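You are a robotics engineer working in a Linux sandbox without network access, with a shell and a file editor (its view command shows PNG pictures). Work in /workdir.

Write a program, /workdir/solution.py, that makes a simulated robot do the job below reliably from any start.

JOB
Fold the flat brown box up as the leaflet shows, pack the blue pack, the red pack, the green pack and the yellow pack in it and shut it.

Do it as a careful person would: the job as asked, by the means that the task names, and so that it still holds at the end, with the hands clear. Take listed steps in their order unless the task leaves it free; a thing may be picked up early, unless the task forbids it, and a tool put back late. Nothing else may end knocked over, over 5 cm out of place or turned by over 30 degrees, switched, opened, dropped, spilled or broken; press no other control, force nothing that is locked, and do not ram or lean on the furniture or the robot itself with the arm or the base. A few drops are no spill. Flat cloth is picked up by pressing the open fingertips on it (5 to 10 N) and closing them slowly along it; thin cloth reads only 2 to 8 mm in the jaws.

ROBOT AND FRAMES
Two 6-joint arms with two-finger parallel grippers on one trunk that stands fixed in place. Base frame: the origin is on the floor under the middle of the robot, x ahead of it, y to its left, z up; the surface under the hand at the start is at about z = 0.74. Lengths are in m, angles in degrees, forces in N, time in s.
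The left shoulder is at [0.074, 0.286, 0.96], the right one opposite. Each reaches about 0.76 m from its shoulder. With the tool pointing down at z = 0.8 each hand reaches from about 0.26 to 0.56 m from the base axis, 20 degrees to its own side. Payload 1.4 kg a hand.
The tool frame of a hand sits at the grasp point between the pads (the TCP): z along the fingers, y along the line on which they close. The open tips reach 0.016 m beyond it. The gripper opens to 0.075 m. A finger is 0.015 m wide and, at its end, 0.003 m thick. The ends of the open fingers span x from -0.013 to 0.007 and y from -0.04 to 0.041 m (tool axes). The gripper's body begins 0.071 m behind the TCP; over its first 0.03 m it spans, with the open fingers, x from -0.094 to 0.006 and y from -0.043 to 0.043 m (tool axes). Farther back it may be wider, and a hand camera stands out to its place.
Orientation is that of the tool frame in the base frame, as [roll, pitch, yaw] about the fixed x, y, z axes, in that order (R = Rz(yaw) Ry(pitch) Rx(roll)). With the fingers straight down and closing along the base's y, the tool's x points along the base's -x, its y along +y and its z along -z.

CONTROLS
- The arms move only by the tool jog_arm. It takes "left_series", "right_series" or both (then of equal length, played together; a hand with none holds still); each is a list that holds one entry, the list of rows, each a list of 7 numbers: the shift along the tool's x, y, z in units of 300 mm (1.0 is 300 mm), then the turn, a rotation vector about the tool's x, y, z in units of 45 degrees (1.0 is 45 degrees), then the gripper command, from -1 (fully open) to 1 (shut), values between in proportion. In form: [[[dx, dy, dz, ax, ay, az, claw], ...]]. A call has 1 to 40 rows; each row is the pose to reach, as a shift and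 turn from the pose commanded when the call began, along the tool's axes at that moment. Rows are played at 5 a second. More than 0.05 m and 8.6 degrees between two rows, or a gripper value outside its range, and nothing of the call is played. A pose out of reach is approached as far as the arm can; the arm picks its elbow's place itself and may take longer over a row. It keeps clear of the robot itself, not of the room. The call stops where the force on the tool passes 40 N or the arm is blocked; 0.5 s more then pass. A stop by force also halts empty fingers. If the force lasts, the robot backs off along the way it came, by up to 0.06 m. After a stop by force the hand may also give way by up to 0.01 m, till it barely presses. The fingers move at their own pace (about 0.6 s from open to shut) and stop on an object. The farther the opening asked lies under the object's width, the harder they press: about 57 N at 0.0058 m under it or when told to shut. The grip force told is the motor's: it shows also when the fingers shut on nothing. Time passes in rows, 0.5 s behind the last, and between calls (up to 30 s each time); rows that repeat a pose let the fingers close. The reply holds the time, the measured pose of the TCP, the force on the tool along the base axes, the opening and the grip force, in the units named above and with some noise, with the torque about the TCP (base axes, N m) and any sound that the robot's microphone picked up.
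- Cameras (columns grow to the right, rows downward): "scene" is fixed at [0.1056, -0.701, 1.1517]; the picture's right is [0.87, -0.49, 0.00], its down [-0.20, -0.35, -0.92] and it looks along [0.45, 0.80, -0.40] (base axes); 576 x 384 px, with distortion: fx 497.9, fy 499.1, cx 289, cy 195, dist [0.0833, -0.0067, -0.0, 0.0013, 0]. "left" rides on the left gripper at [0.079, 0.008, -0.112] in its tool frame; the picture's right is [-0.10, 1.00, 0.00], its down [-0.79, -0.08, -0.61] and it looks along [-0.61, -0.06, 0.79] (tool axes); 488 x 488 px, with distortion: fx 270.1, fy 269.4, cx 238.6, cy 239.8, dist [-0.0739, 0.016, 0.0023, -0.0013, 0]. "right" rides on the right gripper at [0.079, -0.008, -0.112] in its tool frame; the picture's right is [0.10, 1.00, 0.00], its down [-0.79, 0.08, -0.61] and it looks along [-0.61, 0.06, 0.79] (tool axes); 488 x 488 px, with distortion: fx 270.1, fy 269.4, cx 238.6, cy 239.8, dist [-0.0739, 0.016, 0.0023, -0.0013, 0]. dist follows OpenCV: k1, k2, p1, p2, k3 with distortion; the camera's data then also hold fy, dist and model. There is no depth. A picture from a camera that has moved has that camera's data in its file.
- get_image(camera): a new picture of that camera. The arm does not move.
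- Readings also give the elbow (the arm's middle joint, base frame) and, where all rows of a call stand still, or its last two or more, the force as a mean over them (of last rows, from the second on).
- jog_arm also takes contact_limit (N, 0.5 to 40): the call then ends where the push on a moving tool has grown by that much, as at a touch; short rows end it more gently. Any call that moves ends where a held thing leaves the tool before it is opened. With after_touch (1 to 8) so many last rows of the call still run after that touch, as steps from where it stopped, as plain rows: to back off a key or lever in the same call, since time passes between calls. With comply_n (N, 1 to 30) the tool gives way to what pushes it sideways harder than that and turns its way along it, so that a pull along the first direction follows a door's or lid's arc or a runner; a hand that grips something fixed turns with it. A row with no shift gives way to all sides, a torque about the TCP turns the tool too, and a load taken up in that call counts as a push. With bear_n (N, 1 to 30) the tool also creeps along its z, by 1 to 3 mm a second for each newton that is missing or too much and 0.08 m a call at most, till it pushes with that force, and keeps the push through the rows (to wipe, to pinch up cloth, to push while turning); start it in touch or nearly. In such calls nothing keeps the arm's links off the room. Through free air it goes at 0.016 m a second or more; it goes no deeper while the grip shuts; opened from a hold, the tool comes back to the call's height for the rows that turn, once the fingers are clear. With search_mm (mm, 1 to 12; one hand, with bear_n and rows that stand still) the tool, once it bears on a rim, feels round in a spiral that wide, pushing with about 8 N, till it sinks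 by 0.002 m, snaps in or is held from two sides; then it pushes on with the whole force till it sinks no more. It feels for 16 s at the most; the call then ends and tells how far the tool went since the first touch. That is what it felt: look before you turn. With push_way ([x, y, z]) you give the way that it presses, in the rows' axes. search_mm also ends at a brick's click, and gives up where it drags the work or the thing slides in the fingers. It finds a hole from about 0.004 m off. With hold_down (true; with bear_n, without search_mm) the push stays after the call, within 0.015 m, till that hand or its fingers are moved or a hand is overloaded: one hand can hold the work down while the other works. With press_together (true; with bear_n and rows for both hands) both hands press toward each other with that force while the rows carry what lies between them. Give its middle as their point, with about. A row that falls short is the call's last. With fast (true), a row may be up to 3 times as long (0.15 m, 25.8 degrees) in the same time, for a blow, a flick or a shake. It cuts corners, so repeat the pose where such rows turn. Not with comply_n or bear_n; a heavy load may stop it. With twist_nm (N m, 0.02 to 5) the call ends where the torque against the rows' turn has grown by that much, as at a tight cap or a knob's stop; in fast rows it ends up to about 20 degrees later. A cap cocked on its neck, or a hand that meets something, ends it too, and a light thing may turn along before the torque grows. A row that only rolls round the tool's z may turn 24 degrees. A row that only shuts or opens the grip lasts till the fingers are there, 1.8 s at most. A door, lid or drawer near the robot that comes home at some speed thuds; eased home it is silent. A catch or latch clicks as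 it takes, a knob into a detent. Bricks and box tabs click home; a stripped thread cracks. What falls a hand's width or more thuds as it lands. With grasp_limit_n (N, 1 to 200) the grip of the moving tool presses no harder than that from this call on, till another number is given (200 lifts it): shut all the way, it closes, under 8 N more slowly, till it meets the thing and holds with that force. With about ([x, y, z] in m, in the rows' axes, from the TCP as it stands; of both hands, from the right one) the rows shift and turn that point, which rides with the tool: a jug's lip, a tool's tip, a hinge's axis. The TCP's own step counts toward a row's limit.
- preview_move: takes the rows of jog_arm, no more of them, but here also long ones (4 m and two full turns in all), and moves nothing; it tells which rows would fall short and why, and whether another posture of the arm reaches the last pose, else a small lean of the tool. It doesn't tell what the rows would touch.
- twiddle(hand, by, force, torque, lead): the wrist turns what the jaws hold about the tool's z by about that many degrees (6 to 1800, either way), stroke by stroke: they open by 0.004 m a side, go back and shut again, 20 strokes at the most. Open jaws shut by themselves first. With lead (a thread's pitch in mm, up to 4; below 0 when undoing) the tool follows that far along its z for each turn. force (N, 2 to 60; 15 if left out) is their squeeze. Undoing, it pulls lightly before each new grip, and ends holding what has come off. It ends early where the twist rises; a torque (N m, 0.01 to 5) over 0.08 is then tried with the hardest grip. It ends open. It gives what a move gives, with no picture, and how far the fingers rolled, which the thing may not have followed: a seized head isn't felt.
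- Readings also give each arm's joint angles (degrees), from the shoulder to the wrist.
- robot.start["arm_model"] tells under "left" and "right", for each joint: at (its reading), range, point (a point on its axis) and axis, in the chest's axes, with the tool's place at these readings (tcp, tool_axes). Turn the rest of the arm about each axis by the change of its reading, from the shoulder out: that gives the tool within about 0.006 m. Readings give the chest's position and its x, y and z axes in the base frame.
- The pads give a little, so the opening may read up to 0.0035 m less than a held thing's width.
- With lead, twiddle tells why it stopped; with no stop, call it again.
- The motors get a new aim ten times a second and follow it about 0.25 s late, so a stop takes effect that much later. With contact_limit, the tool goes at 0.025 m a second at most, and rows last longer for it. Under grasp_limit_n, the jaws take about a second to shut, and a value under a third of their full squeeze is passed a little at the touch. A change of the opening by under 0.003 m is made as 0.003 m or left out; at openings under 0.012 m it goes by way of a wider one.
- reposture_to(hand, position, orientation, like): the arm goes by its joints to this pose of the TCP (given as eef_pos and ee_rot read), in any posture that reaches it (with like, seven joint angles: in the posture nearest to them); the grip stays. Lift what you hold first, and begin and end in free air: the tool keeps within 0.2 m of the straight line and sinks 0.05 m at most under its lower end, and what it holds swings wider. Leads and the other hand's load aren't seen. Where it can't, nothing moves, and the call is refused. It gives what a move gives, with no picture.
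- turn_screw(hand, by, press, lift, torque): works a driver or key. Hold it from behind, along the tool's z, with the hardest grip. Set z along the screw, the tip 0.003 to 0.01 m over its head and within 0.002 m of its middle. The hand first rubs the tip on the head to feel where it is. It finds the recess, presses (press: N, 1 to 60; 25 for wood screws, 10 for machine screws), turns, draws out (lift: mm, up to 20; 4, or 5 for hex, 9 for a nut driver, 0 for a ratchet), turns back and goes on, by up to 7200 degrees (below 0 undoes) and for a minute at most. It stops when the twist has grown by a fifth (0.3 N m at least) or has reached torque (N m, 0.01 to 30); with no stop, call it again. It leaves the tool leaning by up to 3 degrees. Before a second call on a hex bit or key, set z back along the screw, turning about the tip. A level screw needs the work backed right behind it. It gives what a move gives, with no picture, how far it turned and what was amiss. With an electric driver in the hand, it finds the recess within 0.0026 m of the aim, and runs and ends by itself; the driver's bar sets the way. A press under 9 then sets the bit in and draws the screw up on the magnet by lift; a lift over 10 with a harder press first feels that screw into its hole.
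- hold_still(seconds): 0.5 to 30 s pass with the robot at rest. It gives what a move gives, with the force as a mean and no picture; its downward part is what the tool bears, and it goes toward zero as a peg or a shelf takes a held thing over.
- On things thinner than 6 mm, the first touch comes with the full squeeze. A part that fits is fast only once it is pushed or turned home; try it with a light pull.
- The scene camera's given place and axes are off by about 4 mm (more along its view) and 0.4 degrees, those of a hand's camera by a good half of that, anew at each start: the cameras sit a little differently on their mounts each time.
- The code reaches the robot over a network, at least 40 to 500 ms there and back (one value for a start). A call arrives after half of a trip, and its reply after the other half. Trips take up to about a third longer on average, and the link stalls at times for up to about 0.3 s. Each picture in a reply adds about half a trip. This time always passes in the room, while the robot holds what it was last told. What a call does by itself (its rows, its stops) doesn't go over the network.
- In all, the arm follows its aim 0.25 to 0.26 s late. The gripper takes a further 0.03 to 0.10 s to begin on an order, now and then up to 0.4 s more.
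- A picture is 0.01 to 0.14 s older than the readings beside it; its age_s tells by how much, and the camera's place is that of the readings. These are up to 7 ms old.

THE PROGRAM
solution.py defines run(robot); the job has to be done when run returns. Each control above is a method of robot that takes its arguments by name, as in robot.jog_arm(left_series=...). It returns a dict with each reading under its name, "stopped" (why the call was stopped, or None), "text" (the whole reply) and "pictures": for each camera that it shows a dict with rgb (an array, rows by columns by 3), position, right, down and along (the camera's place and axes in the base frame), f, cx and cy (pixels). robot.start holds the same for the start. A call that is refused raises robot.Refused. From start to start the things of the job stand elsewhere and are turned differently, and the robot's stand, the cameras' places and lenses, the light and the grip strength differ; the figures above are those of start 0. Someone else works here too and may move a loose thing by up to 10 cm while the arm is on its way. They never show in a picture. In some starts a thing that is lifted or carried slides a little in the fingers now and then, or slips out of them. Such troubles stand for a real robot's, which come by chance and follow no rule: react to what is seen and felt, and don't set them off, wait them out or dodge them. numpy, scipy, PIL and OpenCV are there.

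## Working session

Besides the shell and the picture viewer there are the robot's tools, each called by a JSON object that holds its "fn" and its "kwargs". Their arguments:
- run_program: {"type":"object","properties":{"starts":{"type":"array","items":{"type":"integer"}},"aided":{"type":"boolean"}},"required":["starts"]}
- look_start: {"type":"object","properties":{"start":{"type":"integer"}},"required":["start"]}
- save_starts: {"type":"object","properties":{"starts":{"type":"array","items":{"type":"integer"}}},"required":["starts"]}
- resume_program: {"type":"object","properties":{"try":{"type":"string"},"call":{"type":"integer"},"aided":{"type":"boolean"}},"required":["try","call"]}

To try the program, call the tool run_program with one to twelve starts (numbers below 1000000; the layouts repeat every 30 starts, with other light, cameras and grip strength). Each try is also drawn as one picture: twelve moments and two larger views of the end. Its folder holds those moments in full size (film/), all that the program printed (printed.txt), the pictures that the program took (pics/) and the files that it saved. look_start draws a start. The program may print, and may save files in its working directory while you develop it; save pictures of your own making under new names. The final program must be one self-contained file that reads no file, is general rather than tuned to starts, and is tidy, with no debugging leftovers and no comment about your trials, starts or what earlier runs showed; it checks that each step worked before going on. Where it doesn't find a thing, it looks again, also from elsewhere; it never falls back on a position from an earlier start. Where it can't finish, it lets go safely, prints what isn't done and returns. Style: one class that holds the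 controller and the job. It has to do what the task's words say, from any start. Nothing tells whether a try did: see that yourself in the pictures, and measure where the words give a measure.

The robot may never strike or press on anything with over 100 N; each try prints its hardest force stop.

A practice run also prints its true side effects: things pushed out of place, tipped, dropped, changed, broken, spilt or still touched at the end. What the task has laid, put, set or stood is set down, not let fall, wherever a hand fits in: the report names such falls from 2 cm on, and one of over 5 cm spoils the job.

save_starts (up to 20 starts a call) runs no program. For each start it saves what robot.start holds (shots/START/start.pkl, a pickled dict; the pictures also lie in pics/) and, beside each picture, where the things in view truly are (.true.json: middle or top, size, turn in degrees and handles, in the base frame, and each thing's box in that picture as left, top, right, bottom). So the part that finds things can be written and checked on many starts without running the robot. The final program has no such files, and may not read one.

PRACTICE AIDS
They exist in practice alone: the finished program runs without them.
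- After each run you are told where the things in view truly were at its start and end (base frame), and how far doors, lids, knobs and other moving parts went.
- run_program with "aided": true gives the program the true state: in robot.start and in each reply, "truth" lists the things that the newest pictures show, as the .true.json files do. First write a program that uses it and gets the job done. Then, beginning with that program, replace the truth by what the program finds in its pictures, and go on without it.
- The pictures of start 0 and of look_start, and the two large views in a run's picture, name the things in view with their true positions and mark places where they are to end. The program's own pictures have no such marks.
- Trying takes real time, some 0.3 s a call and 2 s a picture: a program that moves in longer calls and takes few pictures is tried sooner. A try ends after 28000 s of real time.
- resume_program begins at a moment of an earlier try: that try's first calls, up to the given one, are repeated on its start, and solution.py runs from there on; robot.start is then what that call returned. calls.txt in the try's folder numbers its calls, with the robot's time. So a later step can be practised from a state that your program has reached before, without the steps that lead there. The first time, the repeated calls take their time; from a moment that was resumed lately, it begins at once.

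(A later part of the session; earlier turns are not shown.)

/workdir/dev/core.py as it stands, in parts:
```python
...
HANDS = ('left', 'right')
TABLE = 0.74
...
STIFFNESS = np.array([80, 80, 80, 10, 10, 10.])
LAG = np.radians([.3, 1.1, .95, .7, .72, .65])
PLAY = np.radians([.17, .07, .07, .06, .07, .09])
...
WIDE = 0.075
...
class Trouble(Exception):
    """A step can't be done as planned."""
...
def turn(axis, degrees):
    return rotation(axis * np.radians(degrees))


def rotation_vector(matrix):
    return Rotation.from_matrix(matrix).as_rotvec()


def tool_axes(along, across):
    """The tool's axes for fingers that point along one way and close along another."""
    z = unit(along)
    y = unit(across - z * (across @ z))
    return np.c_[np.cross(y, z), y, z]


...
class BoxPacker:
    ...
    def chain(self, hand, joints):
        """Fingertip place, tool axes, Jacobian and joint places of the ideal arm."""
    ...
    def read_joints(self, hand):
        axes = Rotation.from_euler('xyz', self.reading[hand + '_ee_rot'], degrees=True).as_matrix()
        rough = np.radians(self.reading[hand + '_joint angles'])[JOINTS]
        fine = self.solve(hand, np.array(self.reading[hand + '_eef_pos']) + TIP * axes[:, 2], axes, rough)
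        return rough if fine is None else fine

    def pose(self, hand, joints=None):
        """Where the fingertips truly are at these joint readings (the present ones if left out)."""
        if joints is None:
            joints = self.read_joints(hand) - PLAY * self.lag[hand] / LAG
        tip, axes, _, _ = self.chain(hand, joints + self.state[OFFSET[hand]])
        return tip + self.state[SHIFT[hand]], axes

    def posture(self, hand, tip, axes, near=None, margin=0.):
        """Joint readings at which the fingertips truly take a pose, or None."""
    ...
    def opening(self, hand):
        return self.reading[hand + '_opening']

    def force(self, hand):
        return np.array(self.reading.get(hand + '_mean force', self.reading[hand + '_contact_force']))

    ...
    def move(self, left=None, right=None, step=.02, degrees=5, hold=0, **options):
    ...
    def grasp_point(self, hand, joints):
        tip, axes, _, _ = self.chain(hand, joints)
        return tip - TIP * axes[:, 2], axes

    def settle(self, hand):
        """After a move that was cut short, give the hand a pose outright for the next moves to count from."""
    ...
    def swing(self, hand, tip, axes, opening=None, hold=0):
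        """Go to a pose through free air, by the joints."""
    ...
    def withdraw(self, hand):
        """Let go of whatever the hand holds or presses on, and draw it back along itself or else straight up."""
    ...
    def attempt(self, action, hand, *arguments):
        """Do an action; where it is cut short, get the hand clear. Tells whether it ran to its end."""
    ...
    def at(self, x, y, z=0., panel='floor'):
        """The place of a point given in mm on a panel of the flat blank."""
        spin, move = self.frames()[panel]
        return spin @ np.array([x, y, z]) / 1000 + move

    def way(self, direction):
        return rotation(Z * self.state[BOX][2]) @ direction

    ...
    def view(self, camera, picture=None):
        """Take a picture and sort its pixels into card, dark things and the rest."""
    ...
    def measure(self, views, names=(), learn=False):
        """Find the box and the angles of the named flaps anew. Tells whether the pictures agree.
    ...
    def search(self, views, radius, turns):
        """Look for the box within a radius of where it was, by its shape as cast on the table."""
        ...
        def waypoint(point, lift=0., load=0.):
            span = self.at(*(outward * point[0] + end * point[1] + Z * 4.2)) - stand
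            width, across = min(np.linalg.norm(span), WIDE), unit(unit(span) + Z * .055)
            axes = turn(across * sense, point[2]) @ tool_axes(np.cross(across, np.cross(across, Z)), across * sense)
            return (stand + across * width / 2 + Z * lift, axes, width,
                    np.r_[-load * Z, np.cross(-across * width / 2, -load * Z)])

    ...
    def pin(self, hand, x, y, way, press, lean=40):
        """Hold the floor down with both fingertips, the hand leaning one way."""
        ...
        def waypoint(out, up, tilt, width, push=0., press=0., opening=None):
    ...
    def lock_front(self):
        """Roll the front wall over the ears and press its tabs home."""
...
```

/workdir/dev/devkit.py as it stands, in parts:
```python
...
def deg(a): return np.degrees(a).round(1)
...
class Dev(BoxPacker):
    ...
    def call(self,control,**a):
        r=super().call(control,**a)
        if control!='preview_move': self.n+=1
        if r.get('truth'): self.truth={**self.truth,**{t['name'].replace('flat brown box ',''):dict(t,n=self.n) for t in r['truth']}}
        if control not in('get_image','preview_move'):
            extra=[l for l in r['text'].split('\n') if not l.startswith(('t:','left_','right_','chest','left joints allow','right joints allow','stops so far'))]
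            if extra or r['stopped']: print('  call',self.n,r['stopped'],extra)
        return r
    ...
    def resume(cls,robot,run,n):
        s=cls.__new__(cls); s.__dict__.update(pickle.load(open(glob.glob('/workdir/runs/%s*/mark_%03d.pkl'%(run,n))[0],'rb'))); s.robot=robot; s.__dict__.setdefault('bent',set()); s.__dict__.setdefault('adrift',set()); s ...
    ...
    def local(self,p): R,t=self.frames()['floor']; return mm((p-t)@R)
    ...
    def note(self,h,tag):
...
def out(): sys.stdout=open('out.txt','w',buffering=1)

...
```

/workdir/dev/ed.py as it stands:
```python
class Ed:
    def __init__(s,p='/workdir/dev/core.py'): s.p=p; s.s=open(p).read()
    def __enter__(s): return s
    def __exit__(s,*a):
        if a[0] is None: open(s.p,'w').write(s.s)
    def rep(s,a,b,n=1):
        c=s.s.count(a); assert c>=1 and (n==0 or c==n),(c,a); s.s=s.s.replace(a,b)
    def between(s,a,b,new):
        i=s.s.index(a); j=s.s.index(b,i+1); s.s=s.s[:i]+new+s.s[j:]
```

```bash
cd /workdir; ./o 069 150 '^(gripped|slid|swept)' | head -90
```

```text
#### /workdir/runs/069_start22
===== lock the front wall
MARK 213 before roll t 499.2
pinned 215 l tip [-56.9 11.9 5.5] err [-4.9 1.9 -1.5] rot [0. 1. 0.4] F [-3. 4. 27.] w 29.7 N 0.1
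down 217 r tip [-56.9 -184.1 3.2] err [0. 0. 0.] rot [0. 0. 0.] F [-1. -2. 1.] w 2.1 N 0.1
lifted 218 r tip [-52. -78. 64.1] err [4. -2.5 0.1] rot [0.1 -0.5 -0.7] F [-0. -4. 4.] w 49.7 N 0.0
 219 true 0.433 0.188 0 LBE 89 IW 30 LS 79 WT 13 LFE 93 FW 91 RFE 93 RS 77 RBE 87
roll 6 220 r tip [-53.3 -71.8 53.8] err [2.7 -3.4 -2.8] rot [-0.6 -0. -0.6] F [-0. -3. 5.] w 52.8 N 0.9
 221 true 0.433 0.188 0 LBE 89 IW 43 LS 79 WT 20 LFE 100 FW 92 RFE 98 RS 77 RBE 87
roll 5 222 r tip [-53.2 -67.3 48.4] err [2.8 -5.6 -0.1] rot [-0.7 -0. -0.6] F [-1. -4. 6.] w 52.8 N 0.3
 223 true 0.433 0.188 -1 LBE 89 IW 48 LS 79 WT 28 LFE 109 FW 94 RFE 106 RS 77 RBE 87
roll 5 224 r tip [-53.6 -65.8 48.6] err [2.4 -7.8 7. ] rot [-0.9 0.5 -0.7] F [-3. -6. 11.] w 48.6 N 0.1
 225 true 0.434 0.188 -1 LBE 89 IW 51 LS 79 WT 29 LFE 109 FW 94 RFE 106 RS 78 RBE 87
roll 7 226 r tip [-54.3 -65.9 46.8] err [1.7 -7.9 5.2] rot [-1.4 0.5 -0.7] F [-2. -4. 11.] w 48.6 N 0.0
 227 true 0.434 0.188 -1 LBE 89 IW 55 LS 79 WT 29 LFE 107 FW 93 RFE 106 RS 79 RBE 87
roll 9 228 r tip [-55.3 -66. 45. ] err [0.7 -8. 3.4] rot [-1.5 0.6 -0.6] F [-2. -5. 13.] w 48.6 N 0.8
 229 true 0.434 0.188 -1 LBE 89 IW 57 LS 79 WT 29 LFE 108 FW 93 RFE 107 RS 79 RBE 87
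roll 10 230 r tip [-55.5 -63.9 45.9] err [0.5 -6.7 10.6] rot [-1.4 0.1 -0.3] F [-3. -6. 17.] w 43.7 N 0.1
 231 true 0.434 0.188 -1 LBE 89 IW 61 LS 80 WT 29 LFE 107 FW 93 RFE 106 RS 80 RBE 87
roll 13 232 r tip [-57.3 -64.7 43.8] err [-1.3 -7.5 8.5] rot [-2. 0.5 -0.1] F [-3. -5. 20.] w 43.7 N 0.6
 233 true 0.434 0.188 -1 LBE 89 IW 62 LS 80 WT 29 LFE 107 FW 93 RFE 106 RS 80 RBE 87
roll 16 234 r tip [-58.4 -65.1 42.1] err [-2.4 -7.8 6.8] rot [-2.2 0.9 0. ] F [-3. -5. 22.] w 43.7 N 0.4
 235 true 0.434 0.188 -1 LBE 89 IW 65 LS 81 WT 29 LFE 107 FW 93 RFE 106 RS 81 RBE 87
roll 18 236 r tip [-59.5 -65. 37.3] err [-3.5 -5.2 9.2] rot [-2. 0.7 0.8] F [-3. -4. 24.] w 36.0 N 0.3
 237 true 0.434 0.188 -1 LBE 89 IW 68 LS 82 WT 29 LFE 107 FW 92 RFE 106 RS 82 RBE 87
roll 20 238 r tip [-60.8 -66.2 34.3] err [-4.8 -6.4 6.1] rot [-2.6 0.9 0.9] F [-2. -2. 26.] w 36.0 N 0.8
 239 true 0.434 0.188 -1 LBE 89 IW 71 LS 83 WT 29 LFE 106 FW 92 RFE 105 RS 83 RBE 87
roll 22 240 r tip [-60.9 -66.9 32.6] err [-4.9 -7.1 4.4] rot [-2.8 1. 0.9] F [-2. -2. 27.] w 36.0 N 0.9
 241 true 0.434 0.188 -1 LBE 89 IW 74 LS 84 WT 29 LFE 105 FW 92 RFE 105 RS 84 RBE 87
 call 242 stopped in row 2 (right hand): the force on the tool passed its limit at 87 N ['stopped in row 2 (right hand): the force on the tool passed 
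 TROUBLE 242 a move was cut short: stopped in row 2 (right hand): the force on the tool passed its limit at 87 N
 call 244 None ["right hand out of reach, approached as far as the arm can: row 6 (row 6: the arm would meet the robot's body; short by 0.018 m and 0.
 256 true 0.400 0.175 -1 LBE 89 IW 63 LS 84 WT 25 LFE 83 FW 53 RFE 81 RS 82 RBE 87
 est [0.99 0.97] [0.402 0.18 ] -1 FW 56 WT 22 IW 88 LS 86 LFE 76 LBE 84 RS 82 RFE 78 RBE 86
 263 true 0.430 0.182 -1 LBE 89 IW 63 LS 84 WT 25 LFE 83 FW 53 RFE 81 RS 82 RBE 86
 est [0.98 0.95] [0.43 0.189] 0 FW 55 WT 22 IW 87 LS 85 LFE 76 LBE 84 RS 82 RFE 79 RBE 85
MARK 274 before roll t 596.8
pinned 276 l tip [-56.7 12. 5.1] err [-4.7 2. -1.9] rot [0.4 0.8 0.3] F [-4. 3. 27.] w 29.7 N 0.1
lifted 278 r tip [-52.8 -29. 73.9] err [3.2 14.5 15.7] rot [3.8 -1.2 0.7] F [-1. -4. 1.] w 74.9 N 0.1
 279 true 0.379 0.241 28 LBE 89 IW 63 LS 82 WT 23 LFE 78 FW 44 RFE 77 RS 80 RBE 86
roll 6 280 r tip [-63. -66.3 39.2] err [-7. -8. -11.8] rot [-1.6 1.1 0.8] F [2. 1. 2.] w 39.9 N 0.8
 281 true 0.379 0.241 28 LBE 89 IW 72 LS 80 WT 27 LFE 77 FW 17 RFE 77 RS 79 RBE 86
roll 3 282 r tip [-66. -72.7 24.9] err [-10. -14.6 -16.7] rot [-3.5 2.1 0.9] F [-1. -2. 1.] w 49.0 N 0.2
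 283 true 0.379 0.241 28 LBE 89 IW 59 LS 80 WT 23 LFE 77 FW 25 RFE 77 RS 79 RBE 86
roll 3 284 r tip [-66.1 -70. 20.4] err [-10.1 -12.8 -14.9] rot [-3. 2.2 0.9] F [-1. -2. 1.] w 44.1 N 0.1
 285 true 0.379 0.241 28 LBE 89 IW 57 LS 81 WT 22 LFE 82 FW 29 RFE 77 RS 79 RBE 86
roll 3 286 r tip [-65.2 -74.8 13.8] err [-9.2 -15.1 -14.4] rot [-3.1 2.2 0.7] F [-1. -2. 1.] w 36.0 N 0.6
 287 true 0.379 0.241 28 LBE 89 IW 55 LS 81 WT 21 LFE 82 FW 28 RFE 77 RS 79 RBE 86
 call 288 stopped in row 4 (right hand): the held thing left the tool ['stopped in row 4 (right hand): the held thing left the tool; the commanded pos
roll 3 289 r tip [-65.9 -76.3 20.6] err [-9.9 -11.3 -1.5] rot [-3. 2. 1.] F [-2. -3. 6.] w 24.5 N 4.9
 290 true 0.379 0.241 28 LBE 89 IW 41 LS 81 WT 26 LFE 77 FW 35 RFE 77 RS 79 RBE 86
squeezed 291 r tip [-70.2 -72.9 27.7] err [-14.2 -1.4 8.7] rot [-1.7 2.3 2.2] F [-5. -5. 11.] w 15.4 N 30.5
 292 true 0.379 0.241 28 LBE 89 IW 9 LS 80 WT 37 LFE 78 FW 48 RFE 77 RS 79 RBE 86
MARK 292 squeezed t 623.5
 295 true 0.437 0.228 5 LBE 89 LS 78 WT 31 LFE 82 FW 62 RFE 81 RS 76 RBE 86
 est [0.88] [0.438 0.2 ] 5 FW 88 WT 57 IW 179 LS 85 LFE 90 LBE 83 RS 85 RFE 90 RBE 86
press 296 l tip [54.4 -77.6 -0.2] err [-17.6 -5.1 -51.2] rot [-1.4 4.5 -0.7] F [-0. -2. 14.] w 16.8 N 0.2
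 297 true 0.435 0.230 7 LBE 89 LS 78 WT 28 LFE 83 FW 66 RFE 82 RS 76 RBE 86
 call 298 stopped in row 9 (right hand): the held thing left the tool ['stopped in row 9 (right hand): the held thing left the tool; the commanded pos
eased 299 r tip [-84.8 -78.6 3.2] err [-8.2 -6.1 -15.8] rot [-2.9 1.7 1.2] F [2. 1. 14.] w 8.0 N 9.3
 300 true 0.416 0.246 16 1 LBE 88 IW 54 LS 78 WT 39 LFE 77 RFE 76 RS 76 RBE 86
press 303 l tip [67.2 -73.7 43.3] err [-4.7 2.2 -7.7] rot [0.3 0.9 0.5] F [-2. 1. 25.] w 16.8 N 0.0
 304 true 0.447 0.230 2 1 LBE 88 IW 53 LS 78 WT 44 LFE 77 RFE 76 RS 76 RBE 86
eased 305 r tip [-86. -80.3 2.6] err [-9.4 -7.8 -16.4] rot [-3.2 1.9 1.4] F [1. 1. 12.] w 4.6 N 8.7
 306 true 0.448 0.230 2 LBE 88 IW 90 LS 78 WT 9 LFE 77 RFE 76 RS 76 RBE 86
press 309 l tip [62.1 -69. 27.1] err [-9.9 0. -24. ] rot [-1.2 3.1 -0.1] F [-3. 2. 21.] w 16.4 N 0.0
 310 true 0.450 0.228 1 1 LBE 88 IW 85 LS 78 WT 9 LFE 77 RFE 77 RS 82 RBE 86
eased 311 r tip [-86.7 -81.7 2.5] err [-10.1 -9.2 -16.5] rot [-3.5 2.1 1.5] F [1. 1. 10.] w 2.8 N 8.3
 312 true 0.450 0.228 1 LBE 88 IW 91 LS 78 WT 6 LFE 77 FW -5 RFE 77 RS 82 RBE 86
 call 316 None ['right hand out of reach, approached as far as the arm can: row 6 (row 6: the arm would meet the other arm; short by 0.021 m and 0.0 d
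 call 317 None ['right hand out of reach, approached as far as the arm can: row 4 (row 4: the arm would meet the other arm; short by 0.003 m and 0.0 d
 call 318 None ['right hand out of reach, approached as far as the arm can: row 5 (row 5: the arm would meet the other arm; short by 0.016 m and 0.0 d
 call 319 None ['right hand out of reach, approached as far as the arm can: row 6 (row 6: the arm would meet the other arm; short by 0.012 m and 0.0 d
 TROUBLE 319 it found no way there; nothing moved
 call 320 None ['right hand out of reach, approached as far as the arm can: row 7 (row 7: the arm would meet the other arm; short by 0.006 m and 0.0 d
 327 true 0.444 0.209 1 LBE 88 IW 35 LS 79 WT 19 LFE 77 FW 9 RFE 76 RS 79 RBE 86
 est [0.94 0.99] [0.445 0.214] 1 FW 9 WT 22 IW 54 LS 80 LFE 90 LBE 83 RS 79 RFE 81 RBE 84
 334 true 0.448 0.206 1 LBE 88 IW 35 LS 84 WT 19 LFE 77 FW 9 RFE 76 RS 79 RBE 86
 est [0.9 0.98] [0.447 0.213] 1 FW 9 WT 22 IW 53 LS 86 LFE 90 LBE 83 RS 79 RFE 80 RBE 84
 341 true 0.445 0.206 0 LBE 88 IW 35 LS 84 WT 19 LFE 77 FW 9 RFE 76 RS 82 RBE 86
 est [0.95 0.97] [0.447 0.212] 1 FW 9 WT 22 IW 54 LS 82 LFE 86 LBE 83 RS 82 RFE 80 RBE 83
 348 true 0.431 0.184 0 LBE 88 IW 35 LS 84 WT 19 LFE 77 FW 9 RFE 76 RS 82 RBE 86
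 est [0.88 1.01] [0.43 0.191] 0 FW 9 WT 22 IW 53 LS 85 LFE 86 LBE 83 RS 82 RFE 78 RBE 82
MARK 359 before roll t 756.1
pinned 361 l tip [-58.1 11.1 4.9] err [-6.1 1.1 -2.1] rot [0.2 1.1 0.2] F [-4. 2. 27.] w 29.4 N 0.1
down 363 r tip [-57.1 -184.5 4.2] err [0. 0. 0.] rot [0. 0. 0.] F [-0. -0. 0.] w 3.8 N 0.1
lifted 364 r tip [-52.9 -77.6 64.1] err [3.1 -2.2 0. ] rot [-0. -0.6 -0.4] F [-1. -4. 2.] w 49.7 N 0.9
 365 true 0.431 0.183 0 LBE 88 IW 64 LS 81 WT 30 LFE 77 FW 35 RFE 77 RS 80 RBE 86
roll 6 366 r tip [-59.1 -96.8 30.6] err [-3.1 -28.4 -26. ] rot [-6.3 1.4 -1.7] F [1. -4. 3.] w 52.8 N 0.9
 367 true 0.431 0.183 0 LBE 88 IW 69 LS 81 WT 32 LFE 77 RFE 77 RS 80 RBE 86
```

```bash
cd /workdir/dev; cat > e1.py <<'EOF'
from ed import Ed
with Ed() as e:
    e.between("CURL = (","# name: (size in m","""CURL = ((-21, 68, 26, .05, 1), (-24, 59, 24, .048, .5), (-25, 49, 20, .044, 0), (-24, 39, 15, .036, -1),
        (-22, 31, 9, .028, -1), (-15, 24, 4, .02, -1))

""")
    e.between("    def withdraw(self","    def attempt(self",'''    def withdraw(self, hand):
        """Let go of whatever the hand holds or presses on; draw it back along itself, if it can, and up."""
        for back in (.055, .007):
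            tip, axes = self.pose(hand, self.joints[hand])
            if tip[2] < TABLE + .075 or self.aim[hand][1].any():
                loose, end = min(self.opening(hand) + .015, WIDE), tip - axes[:, 2] * back
                with suppress(Trouble):
                    self.move(**{hand: [(tip - axes[:, 2] * .006, None, loose, np.zeros(3)), (None,), (None,), (end,),
                                        (end + Z * max(TABLE + .09 - end[2], 0),), (None, None, WIDE)]}, hold=2)

    def stand_back(self):
        """Get both hands clear of the work; one that the other is in the way of has a second go."""
        waiting = list(HANDS)
        for hand in HANDS * 2:
            if hand in waiting:
                self.withdraw(hand)
                if self.pose(hand)[0][2] > TABLE + .07 and self.attempt(self.park, hand):
                    waiting.remove(hand)

''')
    e.rep("""(78, 15, 40, .003, 2, -2), (69, 28, 40, .003, 2.5, -2),
                (58, 41, 38, .01, 2.5, -2), (42, 53, 34, .03, 2, -1), (22, 62, 30, .046, 2, 0), (2, 68, 28, .05, 2, 0),
                (-12, 73, 27, .05, 2, 0), (-21, 75, 26, .05, 2, 2))]}""","""(78, 15, 40, .003, 2, -2), (71, 29, 40, .003, 2.5, -2),
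                (61, 44, 38, .01, 2.5, -2), (46, 58, 34, .03, 2, -1), (27, 69, 30, .046, 2, 0), (6, 75, 28, .05, 2, 0),
                (-14, 75, 26, .05, 2, 2))]}""")
    e.rep("""            for _ in range(3):
                goal = waypoint(*way, press)
""","""            for tries in range(3):
                goal = waypoint(way[0] + 2 * tries, *way[1:], press)
""")
    e.rep("press + 300 * high, 3, 24)","press + 300 * high, 3, 15)")
    e.rep("""                if high < .005:
                    break
""","""                if high < .005:
                    break
            if high > .012:
                raise Trouble('the inner wall is stuck on the ears')
""")
EOF
python3 e1.py; cd ..; ./mk 069_start22 213 lock '' 'roll|lifted|squeezed|press|eased' "b.pin('left', -52, 10, b.way(Y), 22); b.roll('right'); b.withdraw('left'); b.press_home(); b.stand_back(); b.angles('left','scene'); b.mark(); return"
```

```text
(no output)
```

{"fn": "resume_program", "kwargs": {"try": "069_start22", "call": 213, "aided": true}}

```text
start 22: the program crashed; ended at 553 s after 34 calls; force stops 0; side effects: kit box is still touched; kit box front is still touched; kit box roll is still touched; kit box inner is still touched; picture: runs/070_start22/film.png
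truly, at the start (base frame, m): flat brown box middle [0.453, 0.222, 0.741], turned -10.0 degrees; blue pack middle [0.416, -0.017, 0.755], turned -114.0 degrees; flat brown box inside top [0.453, 0.224, 0.743], turned -10.0 degrees; red pack middle [0.445, -0.123, 0.754], turned -6.0 degrees; green pack middle [0.553, -0.019, 0.75], turned -137.0 degrees; yellow pack middle [0.619, -0.138, 0.749], turned 158.0 degrees; flat brown box left side middle [0.336, 0.242, 0.741], turned to 0.0 degrees (shut 90.0, open 0.0); flat brown box left front ear middle [0.319, 0.144, 0.741], turned to -0.0 degrees (shut 90.0, open 0.0); flat brown box left back ear middle [0.352, 0.337, 0.741], turned to 0.0 degrees (shut 90.0, open 0.0); flat brown box front wall middle [0.437, 0.127, 0.741], turned to -0.0 degrees (shut 90.0, open 0.0); flat brown box wall top middle [0.433, 0.101, 0.741], turned to -0.0 degrees (shut 90.0, open 0.0); flat brown box back wall middle [0.469, 0.317, 0.741], turned to -0.0 degrees (shut 90.0, open 0.0); flat brown box inner wall middle [0.428, 0.076, 0.741], turned to 0.0 degrees (shut 90.0, open 0.0); flat brown box left lid wing middle [0.378, 0.429, 0.741], turned to 0.0 degrees (shut 90.0, open 0.0); flat brown box lid middle [0.485, 0.408, 0.741], turned to 0.0 degrees (shut 90.0, open 0.0); flat brown box right side middle [0.571, 0.202, 0.741], turned to 0.0 degrees (shut 90.0, open 0.0)
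truly, at the end (base frame, m): flat brown box middle [0.431, 0.181, 0.741], turned 0.0 degrees; blue pack middle [0.433, -0.264, 0.755], turned -145.0 degrees; flat brown box inside top [0.431, 0.182, 0.743], turned 0.0 degrees; red pack middle [0.445, -0.123, 0.754], turned -6.0 degrees; green pack middle [0.576, -0.259, 0.75], turned -137.0 degrees; yellow pack middle [0.619, -0.138, 0.749], turned 158.0 degrees; flat brown box left front ear middle [0.362, 0.11, 0.765], turned to 90.0 degrees (shut 90.0, open 0.0); flat brown box right front ear middle [0.499, 0.11, 0.765], turned to 90.0 degrees (shut 90.0, open 0.0); flat brown box front wall middle [0.431, 0.107, 0.764], turned to 90.6 degrees (shut 90.0, open 0.0); flat brown box inner wall middle [0.431, 0.113, 0.768], turned to 120.5 degrees (shut 90.0, open 0.0); flat brown box wall top middle [0.431, 0.11, 0.788], turned to 58.8 degrees (shut 90.0, open 0.0); flat brown box left side middle [0.333, 0.181, 0.764], turned to 87.9 degrees (shut 90.0, open 0.0); flat brown box right side middle [0.528, 0.181, 0.764], turned to 87.9 degrees (shut 90.0, open 0.0); flat brown box left back ear middle [0.359, 0.252, 0.765], turned to 88.7 degrees (shut 90.0, open 0.0); flat brown box right back ear middle [0.502, 0.253, 0.765], turned to 86.6 degrees (shut 90.0, open 0.0); flat brown box back wall middle [0.43, 0.277, 0.742], turned to 0.0 degrees (shut 90.0, open 0.0)
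truly, parts that move: flat brown box left side turns from 90 (shut) to 0 (open) degrees: 0 at the start, 0 to 87.9 on the way, 87.9 at the end; flat brown box left front ear turns from 90 (shut) to 0 (open) degrees: -0 at the start, -0 to 105.2 on the way, 90 at the end; flat brown box left back ear turns from 90 (shut) to 0 (open) degrees: 0 at the start, 0 to 88.8 on the way, 88.7 at the end; flat brown box front wall turns from 90 (shut) to 0 (open) degrees: -0 at the start, -0 to 93 on the way, 90.6 at the end; flat brown box wall top turns from 90 (shut) to 0 (open) degrees: -0 at the start, -0 to 58.8 on the way, 58.8 at the end; flat brown box back wall turns from 90 (shut) to 0 (open) degrees: -0 at the start, -0 to 0.1 on the way, 0 at the end; flat brown box inner wall turns from 90 (shut) to 0 (open) degrees: 0 at the start, 0 to 121.7 on the way, 120.5 at the end; flat brown box left lid wing turns from 90 (shut) to 0 (open) degrees: 0 at the start, 0 to 0.1 on the way, 0.1 at the end
Traceback (most recent call last):
  File "solution.py", line 6, in run
    b.pin('left', -52, 10, b.way(Y), 22); b.roll('right'); b.withdraw('left'); b.press_home(); b.stand_back(); b.angles('left','scene'); b.mark(); return
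                                                                               ~~~~~~~~~~~~^^
  File "/workdir/dev/core.py", line 1013, in press_home
    self.move(left=[(spot + Z * .012,), (spot,), (spot, None, None, 24 * (.06 * X - Z))], step=.005, hold=4)
    ~~~~~~~~~^^^^^^^^^^^^^^^^^^^^^^^^^^^^^^^^^^^^^^^^^^^^^^^^^^^^^^^^^^^^^^^^^^^^^^^^^^^^^^^^^^^^^^^^^^^^^^^
  File "/workdir/dev/core.py", line 312, in move
    return self.play({hand: self.plan(hand, way, counts) for hand, way in ways.items()}, hold, **options)
           ~~~~~~~~~^^^^^^^^^^^^^^^^^^^^^^^^^^^^^^^^^^^^^^^^^^^^^^^^^^^^^^^^^^^^^^^^^^^^^^^^^^^^^^^^^^^^^
  File "/workdir/dev/core.py", line 335, in play
    raise Trouble('a move was cut short: %s' % reason)
core.Trouble: a move was cut short: out of reach
```

```bash
cd /workdir; ./o 070 190 | head -50
```

```text
#### /workdir/runs/070_start22
pinned 215 l tip [-57. 12. 5.5] err [-5. 2. -1.5] rot [-0. 0.9 0.3] F [-4. 2. 26.] w 29.7 N 0.0
down 217 r tip [-56.2 -183. 4.3] err [0. 0. 0.] rot [0. 0. 0.] F [0. -1. 1.] w 2.1 N 0.1
lifted 218 r tip [-52.1 -81.9 65.3] err [3.9 0.6 1.3] rot [0.7 -0.4 -0.3] F [-0. -3. 2.] w 49.7 N 0.0
 219 true 0.433 0.188 0 LBE 89 IW 30 LS 79 WT 13 LFE 89 FW 88 RFE 89 RS 77 RBE 87
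roll 6 220 r tip [-54.6 -77. 56.3] err [1.4 -1.5 -0.8] rot [0.2 0.1 -0.5] F [-0. -2. 6.] w 50.0 N 1.6
 221 true 0.433 0.188 0 LBE 89 IW 39 LS 79 WT 17 LFE 93 FW 91 RFE 93 RS 77 RBE 87
roll 6 222 r tip [-54.7 -71.7 51.6] err [1.3 0.2 2.4] rot [0.5 0.1 -0.3] F [-1. -3. 7.] w 47.3 N 1.2
 223 true 0.433 0.188 0 LBE 89 IW 45 LS 79 WT 22 LFE 104 FW 93 RFE 101 RS 77 RBE 87
roll 6 224 r tip [-55.3 -69.6 49.3] err [0.7 0. 7.8] rot [0.5 0.3 -0.4] F [-2. -4. 11.] w 44.4 N 1.0
 225 true 0.433 0.188 -1 LBE 89 IW 51 LS 79 WT 26 LFE 105 FW 93 RFE 103 RS 77 RBE 87
roll 9 226 r tip [-56.4 -69.7 47. ] err [-0.4 1.9 5.5] rot [0.7 0.2 -0.4] F [-1. -1. 12.] w 44.4 N 1.6
 227 true 0.434 0.188 -1 LBE 89 IW 55 LS 79 WT 26 LFE 104 FW 93 RFE 103 RS 78 RBE 87
roll 10 228 r tip [-57. -71.1 44.9] err [-1. 2.6 3.4] rot [0.9 -0.1 -0.2] F [1. 1. 11.] w 44.4 N 2.4
 229 true 0.434 0.188 -1 LBE 89 IW 58 LS 79 WT 26 LFE 103 FW 93 RFE 103 RS 78 RBE 87
roll 11 230 r tip [-57.9 -67.7 44. ] err [-1.8 -0.3 9.6] rot [-0.4 0.8 0.1] F [-3. -4. 18.] w 36.4 N 1.5
 231 true 0.434 0.188 -1 LBE 89 IW 66 LS 80 WT 28 LFE 101 FW 92 RFE 103 RS 81 RBE 87
roll 14 232 r tip [-59.6 -68.9 41.1] err [-3.6 0.4 6.8] rot [0. 0.6 0.2] F [-1. -0. 18.] w 36.4 N 2.4
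 233 true 0.434 0.188 -1 LBE 89 IW 69 LS 81 WT 28 LFE 101 FW 92 RFE 102 RS 81 RBE 87
roll 15 234 r tip [-60.3 -69.9 39.1] err [-4.3 1.5 4.8] rot [0.4 0.6 0.2] F [-1. 1. 17.] w 36.7 N 2.9
 235 true 0.434 0.188 -1 LBE 89 IW 72 LS 82 WT 28 LFE 100 FW 92 RFE 102 RS 82 RBE 87
 call 236 stopped in row 5 (right hand): the held thing left the tool ['stopped in row 5 (right hand): the held thing left the tool; the commanded pose is now the measured one']
roll 15 237 r tip [-61. -63.7 19.9] err [-5. 2.1 -8.9] rot [-0.2 1.3 0.7] F [2. 4. 11.] w 27.6 N 3.0
 238 true 0.434 0.188 -1 LBE 89 IW 112 LS 85 WT 34 LFE 90 FW 89 RFE 90 RS 85 RBE 87
 call 239 stopped in row 4 (right hand): the held thing left the tool ['stopped in row 4 (right hand): the held thing left the tool; the commanded pose is now the measured one']
roll 12 240 r tip [-67.3 -76.8 3. ] err [-11.3 -7.8 -20.3] rot [-2.2 2.8 1. ] F [2. 0. 8.] w 19.9 N 1.6
 241 true 0.431 0.179 0 LBE 89 IW 120 LS 87 WT 44 LFE 90 FW 90 RFE 90 RS 87 RBE 87
squeezed 242 r tip [-64.2 -79.9 5.7] err [-8.2 -8.4 -13.3] rot [-1.5 2.8 0. ] F [-0. -3. 3.] w 8.8 N 39.7
 243 true 0.431 0.179 0 LBE 89 IW 122 LS 88 WT 58 LFE 90 FW 91 RFE 90 RS 88 RBE 87
MARK 243 squeezed t 539.2
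 246 true 0.431 0.180 0 LBE 89 IW 121 LS 88 WT 58 LFE 90 FW 91 RFE 90 RS 88 RBE 87
 est [0.89] [0.433 0.184] 0 FW 90 WT 57 IW 179 LS 88 LFE 90 LBE 84 RS 88 RFE 89 RBE 84
 call 247 None ['left hand out of reach, approached as far as the arm can: row 18 (row 18: the arm would meet the other arm; short by 0.014 m and 2.0 degrees)']
  File "/workdir/dev/core.py", line 335, in play
    raise Trouble('a move was cut short: %s' % reason)
core.Trouble: a move was cut short: out of reach
```

```bash
cd /workdir; cat > solution.py <<'EOF'
import sys; sys.path.insert(0,'/workdir/dev')
from devkit import *
def run(robot):
    out(); b=Dev.resume(robot,'069_start22',213); b.spy=False
    def st(tag):
        print(tag,[(h[0],b.force(h).round(),deg(b.sent[h]-b.read_joints(h))) for h in HANDS])
    st('start')
    b.pin('left', -52, 10, b.way(Y), 22); st('pinned')
    p=b.at(0,-260,0); ax=turn(X,20)@tool_axes(-Z,Y)
    b.swing('right',p+Z*.04,ax,.003); st('over')
    keep=dict(b.sent)
    try: b.move(right=(p-Z*.03,),contact_limit=4)
    except Trouble as t: print(t)
    st('stopped')
    b.call('hold_still',seconds=1); st('later')
    b.withdraw('left'); b.withdraw('right'); st('withdrawn')
    for h in HANDS: b.settle(h)
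    st('settled')
    b.swing('left',b.at(0,50,130),tool_axes(-Z,X),hold=2); st('swung'); print(b.local(b.pose('left')[0]))
    b.swing('right',b.at(0,-260,100),ax,hold=2); st('swung'); print(b.local(b.pose('right')[0]))
EOF
```

```text
(no output)
```

{"fn": "resume_program", "kwargs": {"try": "069_start22", "call": 213}}

```text
start 22: the program ran to its end; ended at 524 s after 11 calls; force stops 0; side effects: none; picture: runs/071_start22/film.png
truly, at the start (base frame, m): flat brown box middle [0.453, 0.222, 0.741], turned -10.0 degrees; blue pack middle [0.416, -0.017, 0.755], turned -114.0 degrees; flat brown box inside top [0.453, 0.224, 0.743], turned -10.0 degrees; red pack middle [0.445, -0.123, 0.754], turned -6.0 degrees; green pack middle [0.553, -0.019, 0.75], turned -137.0 degrees; yellow pack middle [0.619, -0.138, 0.749], turned 158.0 degrees; flat brown box left side middle [0.336, 0.242, 0.741], turned to 0.0 degrees (shut 90.0, open 0.0); flat brown box left front ear middle [0.319, 0.144, 0.741], turned to -0.0 degrees (shut 90.0, open 0.0); flat brown box left back ear middle [0.352, 0.337, 0.741], turned to 0.0 degrees (shut 90.0, open 0.0); flat brown box front wall middle [0.437, 0.127, 0.741], turned to -0.0 degrees (shut 90.0, open 0.0); flat brown box wall top middle [0.433, 0.101, 0.741], turned to -0.0 degrees (shut 90.0, open 0.0); flat brown box back wall middle [0.469, 0.317, 0.741], turned to -0.0 degrees (shut 90.0, open 0.0); flat brown box inner wall middle [0.428, 0.076, 0.741], turned to 0.0 degrees (shut 90.0, open 0.0); flat brown box left lid wing middle [0.378, 0.429, 0.741], turned to 0.0 degrees (shut 90.0, open 0.0); flat brown box lid middle [0.485, 0.408, 0.741], turned to 0.0 degrees (shut 90.0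, open 0.0); flat brown box right side middle [0.571, 0.202, 0.741], turned to 0.0 degrees (shut 90.0, open 0.0)
truly, at the end (base frame, m): flat brown box middle [0.436, 0.188, 0.742], turned 0.0 degrees; blue pack middle [0.433, -0.264, 0.755], turned -145.0 degrees; flat brown box inside top [0.436, 0.189, 0.743], turned 0.0 degrees; red pack middle [0.445, -0.123, 0.754], turned -6.0 degrees; green pack middle [0.576, -0.259, 0.75], turned -137.0 degrees; yellow pack middle [0.619, -0.138, 0.749], turned 158.0 degrees; flat brown box left back ear middle [0.363, 0.259, 0.766], turned to 88.8 degrees (shut 90.0, open 0.0); flat brown box right back ear middle [0.511, 0.259, 0.767], turned to 86.7 degrees (shut 90.0, open 0.0); flat brown box back wall middle [0.437, 0.285, 0.742], turned to 0.0 degrees (shut 90.0, open 0.0); flat brown box inner wall middle [0.435, 0.042, 0.751], turned to 19.0 degrees (shut 90.0, open 0.0); flat brown box left side middle [0.337, 0.188, 0.764], turned to 84.4 degrees (shut 90.0, open 0.0); flat brown box right side middle [0.536, 0.187, 0.764], turned to 81.6 degrees (shut 90.0, open 0.0); flat brown box wall top middle [0.435, 0.065, 0.742], turned to 5.6 degrees (shut 90.0, open 0.0); flat brown box left front ear middle [0.364, 0.111, 0.767], turned to 76.6 degrees (shut 90.0, open 0.0); flat brown box right front ear middle [0.508, 0.11, 0.768], turned to 76.4 degrees (shut 90.0, open 0.0); flat brown box lid middle [0.437, 0.376, 0.742], turned to -0.0 degrees (shut 90.0, open 0.0)
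truly, parts that move: flat brown box left side turns from 90 (shut) to 0 (open) degrees: 0 at the start, 0 to 84.5 on the way, 84.4 at the end; flat brown box left front ear turns from 90 (shut) to 0 (open) degrees: -0 at the start, -0 to 76.6 on the way, 76.6 at the end; flat brown box left back ear turns from 90 (shut) to 0 (open) degrees: 0 at the start, 0 to 88.8 on the way, 88.8 at the end; flat brown box front wall turns from 90 (shut) to 0 (open) degrees: -0 at the start, -0 to -0 on the way, 0 at the end; flat brown box wall top turns from 90 (shut) to 0 (open) degrees: -0 at the start, -0 to 5.6 on the way, 5.6 at the end; flat brown box back wall turns from 90 (shut) to 0 (open) degrees: -0 at the start, -0 to -0 on the way, 0 at the end; flat brown box inner wall turns from 90 (shut) to 0 (open) degrees: 0 at the start, 0 to 19 on the way, 19 at the end; flat brown box left lid wing turns from 90 (shut) to 0 (open) degrees: 0 at the start, 0 to 0.1 on the way, 0.1 at the end
```

```bash
cd /workdir; ./o 071 250 | head -50
```

```text
#### /workdir/runs/071_start22
start [('l', array([1., -0., -1.]), array([-0.3, -0.9, -0.5, 0.5, -0.7, 0.3])), ('r', array([1., -1., 1.]), array([-0.4, -0.7, 0.7, 0.9, -0.8, -0.9]))]
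pinned 215 l tip [-57. 12. 5.5] err [-5. 2. -1.5] rot [-0. 0.9 0.3] F [-4. 2. 26.] w 29.7 N 0.0
pinned [('l', array([-4., 2., 26.]), array([0.6, 5.7, 2.6, -3.6, 9.1, -0. ])), ('r', array([1., -0., 1.]), array([-0.3, -0.5, 0.5, 0.6, -0.6, -0.5]))]
over [('l', array([-3., 1., 26.]), array([0.6, 5.6, 2.6, -3.6, 9.1, -0. ])), ('r', array([-1., -1., -1.]), array([0.3, 1.1, -1.4, -1.3, -1. , 1.6]))]
 call 217 stopped in row 4 (right hand): the force on the tool changed by as much as was asked; the commanded pose now lies on the row's line, as far along as the tool got ["stopped in row 4 (right hand): the force on the tool changed by as much as w
a move was cut short: stopped in row 4 (right hand): the force on the tool changed by as much as was asked; the commanded pose now lies on the row's line, as far along as the tool got
stopped [('l', array([-1., 2., 7.]), array([0., 0., 0., 0., 0., 0.])), ('r', array([-0., -1., 2.]), array([0., 0., 0., 0., 0., 0.]))]
later [('l', array([-1., 1., 5.]), array([-0. , -0. , 0.1, -0.1, 0. , -0.1])), ('r', array([-0., -0., 1.]), array([-0., 0., -0., 0., -0., -0.]))]
withdrawn [('l', array([-0., -0., -0.]), array([-0.5, -1.1, -0.8, 0.7, -0.1, -0.5])), ('r', array([-0., -0., -1.]), array([-0.4, -1.5, -1.2, 1. , 0. , -0.6]))]
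settled [('l', array([0., 0., -0.]), array([-0.1, 0. , -0.1, 0.2, 0. , -0.1])), ('r', array([-1., -0., -0.]), array([-0.1, -0.1, -0. , 0. , 0. , -0.1]))]
swung [('l', array([-1., 0., 0.]), array([0.3, 1.3, -1. , 0.9, 0.7, 0.4])), ('r', array([0., -0., 0.]), array([-0.1, -0.1, 0.1, 0. , 0. , -0. ]))]
[0.4 50. 130.7]
swung [('l', array([-1., 1., 0.]), array([0.3, 1.2, -1. , 0.8, 0.5, 0.3])), ('r', array([-0., -0., -1.]), array([0.2, -1.5, -1.2, -0.5, 0.8, 0.8]))]
[-1.8 -259.8 96.4]
```

```bash
cd /workdir/dev; cat > e1.py <<'EOF'
from ed import Ed
with Ed() as e:
    e.between("    def play(self","    def grasp_point(self",'''    def lead(self, hand, joints, load):
        """By how much the joints have to be commanded further for the hand to exert a load."""
        return self.chain(hand, joints)[2].T @ load / STIFFNESS

    def play(self, steps, hold=0, carrying=False, **options):
        """Command the steps, each led by what friction and the load take away from it."""
        orders = [{} for _ in range(len(next(iter(steps.values()))) + hold)]
        for hand, path in steps.items():
            limits = self.arm[hand]['range']
            for order, (joints, opening, load) in zip(orders, path + path[-1:] * hold):
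                self.lag[hand] = np.clip(self.lag[hand] + 6 * (joints - self.joints[hand]), -LAG, LAG)
                self.joints[hand], self.aim[hand] = joints, (opening, load)
                lead = self.lag[hand] * (1 + PLAY / LAG) + self.lead(hand, joints, load)
                order[hand] = np.clip(joints + lead, limits[:, 0] + .01, limits[:, 1] - .01), opening
        pressing = {hand: (self.sent[hand], self.aim[hand][0]) for hand in HANDS if self.aim[hand][1].any()}
        while orders:
            done, reply = self.send(orders, options)
            orders = orders[done:]
            reason = reply['stopped'] or 'out of reach' in reply['text'] and 'out of reach'
            if reply['stopped']:
                self.sent = {hand: self.read_joints(hand) for hand in HANDS}
                orders = [{**pressing, **order} for order in orders]
            if reason and (carrying or 'left the tool' not in reason):
                for hand in HANDS:
                    self.joints[hand], self.lag[hand] = self.read_joints(hand), np.zeros(6)
                    self.aim[hand] = self.aim[hand][0], np.zeros(6)
                self.adrift |= set() if reply['stopped'] else set(steps) | set(pressing)
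                raise Trouble('a move was cut short: %s' % reason)
        for hand in steps:
            if not self.aim[hand][1].any():
                read = self.read_joints(hand)
                self.lag[hand] = np.clip(self.sent[hand] - read, -LAG, LAG)
                self.joints[hand] = read - PLAY * self.lag[hand] / LAG

    def row(self, hand, origin, joints, opening):
        """The row of a call that leads from the joints at its origin to others."""
        (start, axes), (place, tool) = self.grasp_point(hand, origin), self.grasp_point(hand, joints)
        return np.r_[(place - start) @ axes / .3, rotation_vector(axes.T @ tool) / (np.pi / 4),
                     np.clip(1 - 2 * opening / WIDE, -1, 1)].tolist()

    def send(self, orders, options):
        """Send as many of the orders as one call takes. Tells how many were played, with the reply."""
        origin, ends = dict(self.sent), [0]
        path = {hand: [] for hand in orders[0]}
        for order in orders:
            size = 1e-6
            for hand, (joints, _) in order.items():
                a, b = self.grasp_point(hand, self.sent[hand]), self.grasp_point(hand, joints)
                size = max(size, np.linalg.norm(b[0] - a[0]) / .045,
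                           np.linalg.norm(rotation_vector(a[1].T @ b[1])) / .138)
            parts = int(np.ceil(size / (2.5 if options.get('fast') else 1)))
            if ends[-1] + parts > 40:
                break
            ends.append(ends[-1] + parts)
            for hand, (joints, opening) in order.items():
                path[hand] += [(between, opening) for between in np.linspace(self.sent[hand], joints, parts + 1)[1:]]
                self.sent[hand] = joints
        reply = self.call('jog_arm', **options, **{
            hand + '_series': [[self.row(hand, origin[hand], *step) for step in path[hand]]] for hand in path})
        short = re.search(r'as far as the arm can: row (\\d+)', reply['text'])
        if short:
            self.sent.update({hand: path[hand][int(short[1]) - 1][0] for hand in path})
        row = re.search(r'in row (\\d+)', reply['stopped'] or '')
        return max(1, np.searchsorted(ends, int(row[1])) - 1) if row else len(ends) - 1, reply

    def allowed(self, hand, tip, axes, load):
        """Whether the robot would let a hand exert a load in a pose, with the other hand where it is."""
        joints = self.posture(hand, tip, axes, margin=.03)
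        if joints is None:
            return False
        row = self.row(hand, self.sent[hand], joints + self.lead(hand, joints, np.r_[load, 0, 0, 0]), self.aim[hand][0])
        return 'fall short' not in self.call('preview_move', **{hand + '_series': [[row]]})['text']

''')
    e.between("        self.move(left=[(self.at(72, 50, 110),)","    def lock_front(self",'''        self.move(right=(None, None, 0, -12 * Z))
        for lean, x in product((6, 14, 0, 22), (60, 45, 75, 30)):
            axes = turn(self.way(X), -lean) @ turn(Z, -20) @ tool_axes(-Z, self.way(X))
            if self.allowed('left', self.at(x, -76, 51), axes, -30 * Z):
                break
        self.note('left', 'chosen %s %s' % (lean, x))
        self.move(left=[(self.at(72, 50, 110),), (self.at(x, -66, 100), axes, .018)], hold=2)
        self.measure([self.view('left')])
        self.note('left', 'measured')
        for y in (-72.5, -76, -69):
            spot = self.at(x, y, 51)
            self.move(left=[(spot + Z * .012,), (spot,), (spot, None, None, 24 * (.06 * X - Z))], step=.005, hold=4)
            self.note('left', 'press')
            self.move(right=(None, None, 0, -14 * Z), hold=15, grasp_limit_n=7)
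            self.note('right', 'eased')
            if self.clicks:
                return
            self.move(right=(None, None, 0, -12 * Z), hold=5, grasp_limit_n=40)
            self.move(left=[(spot, None, None, np.zeros(3)), (spot + Z * .012,)], step=.005)

''')
    e.rep("for tilt in (16,) if 'side' in name else (16, 8, 2):","for tilt in (16, 8) if 'side' in name else (16, 8, 2):")
    e.rep("hold=12 if 'side' in name else 3)","hold=3)")
EOF
python3 e1.py; cd ..; ./mk 070_start22 243 lock '' 'roll|lifted|squeezed|press|eased' "b.withdraw('left'); b.attempt(lambda h:b.press_home(),'left'); b.stand_back(); b.angles('left','scene'); b.mark(); return"
```

```text
(no output)
```

{"fn": "resume_program", "kwargs": {"try": "070_start22", "call": 243, "aided": true}}

```text
start 22: the program ran to its end; ended at 605 s after 44 calls; force stops 0; side effects: none; picture: runs/072_start22/film.png
truly, at the start (base frame, m): flat brown box middle [0.453, 0.222, 0.741], turned -10.0 degrees; blue pack middle [0.416, -0.017, 0.755], turned -114.0 degrees; flat brown box inside top [0.453, 0.224, 0.743], turned -10.0 degrees; red pack middle [0.445, -0.123, 0.754], turned -6.0 degrees; green pack middle [0.553, -0.019, 0.75], turned -137.0 degrees; yellow pack middle [0.619, -0.138, 0.749], turned 158.0 degrees; flat brown box left side middle [0.336, 0.242, 0.741], turned to 0.0 degrees (shut 90.0, open 0.0); flat brown box left front ear middle [0.319, 0.144, 0.741], turned to -0.0 degrees (shut 90.0, open 0.0); flat brown box left back ear middle [0.352, 0.337, 0.741], turned to 0.0 degrees (shut 90.0, open 0.0); flat brown box front wall middle [0.437, 0.127, 0.741], turned to -0.0 degrees (shut 90.0, open 0.0); flat brown box wall top middle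 [0.433, 0.101, 0.741], turned to -0.0 degrees (shut 90.0, open 0.0); flat brown box back wall middle [0.469, 0.317, 0.741], turned to -0.0 degrees (shut 90.0, open 0.0); flat brown box inner wall middle [0.428, 0.076, 0.741], turned to 0.0 degrees (shut 90.0, open 0.0); flat brown box left lid wing middle [0.378, 0.429, 0.741], turned to 0.0 degrees (shut 90.0, open 0.0); flat brown box lid middle [0.485, 0.408, 0.741], turned to 0.0 degrees (shut 90.0, open 0.0); flat brown box right side middle [0.571, 0.202, 0.741], turned to 0.0 degrees (shut 90.0, open 0.0)
truly, at the end (base frame, m): flat brown box middle [0.4, 0.18, 0.742], turned 2.0 degrees; blue pack middle [0.433, -0.264, 0.755], turned -145.0 degrees; flat brown box inside top [0.4, 0.182, 0.743], turned 2.0 degrees; red pack middle [0.445, -0.123, 0.754], turned -6.0 degrees; green pack middle [0.576, -0.259, 0.75], turned -137.0 degrees; yellow pack middle [0.619, -0.138, 0.749], turned 158.0 degrees; flat brown box left lid wing middle [0.285, 0.368, 0.742], turned to 0.1 degrees (shut 90.0, open 0.0); flat brown box lid middle [0.394, 0.369, 0.742], turned to 0.0 degrees (shut 90.0, open 0.0); flat brown box lid flap middle [0.391, 0.456, 0.742], turned to 0.1 degrees (shut 90.0, open 0.0); flat brown box left back ear middle [0.324, 0.25, 0.766], turned to 88.5 degrees (shut 90.0, open 0.0); flat brown box back wall middle [0.397, 0.277, 0.742], turned to -0.0 degrees (shut 90.0, open 0.0); flat brown box right back ear middle [0.472, 0.255, 0.767], turned to 86.4 degrees (shut 90.0, open 0.0); flat brown box right lid wing middle [0.503, 0.375, 0.742], turned to 0.1 degrees (shut 90.0, open 0.0); flat brown box left side middle [0.301, 0.178, 0.764], turned to 84.3 degrees (shut 90.0, open 0.0);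 flat brown box right side middle [0.499, 0.183, 0.764], turned to 81.7 degrees (shut 90.0, open 0.0); flat brown box inner wall middle [0.402, 0.1, 0.792], turned to 70.9 degrees (shut 90.0, open 0.0)
truly, parts that move: flat brown box left side turns from 90 (shut) to 0 (open) degrees: 0 at the start, 0 to 88 on the way, 84.3 at the end; flat brown box left front ear turns from 90 (shut) to 0 (open) degrees: -0 at the start, -0 to 105.2 on the way, 83 at the end; flat brown box left back ear turns from 90 (shut) to 0 (open) degrees: 0 at the start, 0 to 88.8 on the way, 88.5 at the end; flat brown box front wall turns from 90 (shut) to 0 (open) degrees: -0 at the start, -0 to 93 on the way, 52.7 at the end; flat brown box wall top turns from 90 (shut) to 0 (open) degrees: -0 at the start, -0 to 63.5 on the way, 35.6 at the end; flat brown box back wall turns from 90 (shut) to 0 (open) degrees: -0 at the start, -0 to 0.1 on the way, -0 at the end; flat brown box inner wall turns from 90 (shut) to 0 (open) degrees: 0 at the start, 0 to 121.7 on the way, 70.9 at the end; flat brown box left lid wing turns from 90 (shut) to 0 (open) degrees: 0 at the start, 0 to 0.1 on the way, 0.1 at the end
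```

```bash
cd /workdir; ./o 072 190 | head -50
```

```text
#### /workdir/runs/072_start22
 call 244 None ['the right forearm leant on something, up to 5 N']
chosen 22 30 245 l tip [-50.4 43.1 91.1] err [0.1 0. 0.1] rot [-0. -0. -0.] F [-1. -1. -0.] w 74.9 N 0.0
 247 true 0.431 0.180 0 LBE 89 IW 121 LS 88 WT 59 LFE 90 FW 91 RFE 90 RS 88 RBE 87
 est [1.04] [0.434 0.184] 0 FW 90 WT 57 IW 179 LS 90 LFE 90 LBE 84 RS 90 RFE 90 RBE 84
press 248 l tip [25.3 -68. 47. ] err [-4.6 4.5 -4. ] rot [1.1 0.9 0.5] F [-1. 2. 27.] w 17.1 N 0.1
 249 true 0.431 0.180 0 LBE 89 IW 120 LS 88 WT 59 LFE 90 FW 91 RFE 90 RS 88 RBE 87
eased 250 r tip [-68. -68.2 2.4] err [-12.1 -8.4 -16.6] rot [-1.8 3.4 0.3] F [1. -0. 12.] w 9.1 N 8.3
 251 true 0.431 0.180 0 LBE 89 IW 118 LS 88 WT 61 LFE 90 FW 90 RFE 90 RS 88 RBE 87
press 254 l tip [24.7 -70.9 47.1] err [-5.3 5.1 -4. ] rot [1.3 1. 0.3] F [-1. 1. 27.] w 17.1 N 0.0
 255 true 0.431 0.180 0 LBE 89 IW 118 LS 88 WT 61 LFE 90 FW 90 RFE 90 RS 88 RBE 87
eased 256 r tip [-67.7 -68.3 2.4] err [-11.7 -8.5 -16.6] rot [-1.7 3.3 0.4] F [1. -0. 12.] w 9.1 N 8.8
 257 true 0.431 0.180 0 LBE 89 IW 117 LS 88 WT 62 LFE 90 FW 90 RFE 90 RS 88 RBE 87
press 260 l tip [23.5 -65.9 46.3] err [-6.5 3.1 -4.7] rot [0.7 0.8 -0.6] F [-3. 0. 26.] w 17.1 N 0.1
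 261 true 0.431 0.180 0 LBE 89 IW 117 LS 88 WT 62 LFE 90 FW 90 RFE 90 RS 88 RBE 87
eased 262 r tip [-67.6 -68.2 2.3] err [-11.7 -8.4 -16.7] rot [-1.8 3.4 0.4] F [1. -0. 12.] w 9.1 N 9.0
 263 true 0.431 0.180 0 LBE 89 IW 116 LS 88 WT 64 LFE 90 FW 90 RFE 90 RS 88 RBE 87
 271 true 0.400 0.180 2 LBE 88 IW 71 LS 84 RS 82 RBE 86
MARK 271 t 604.3
```

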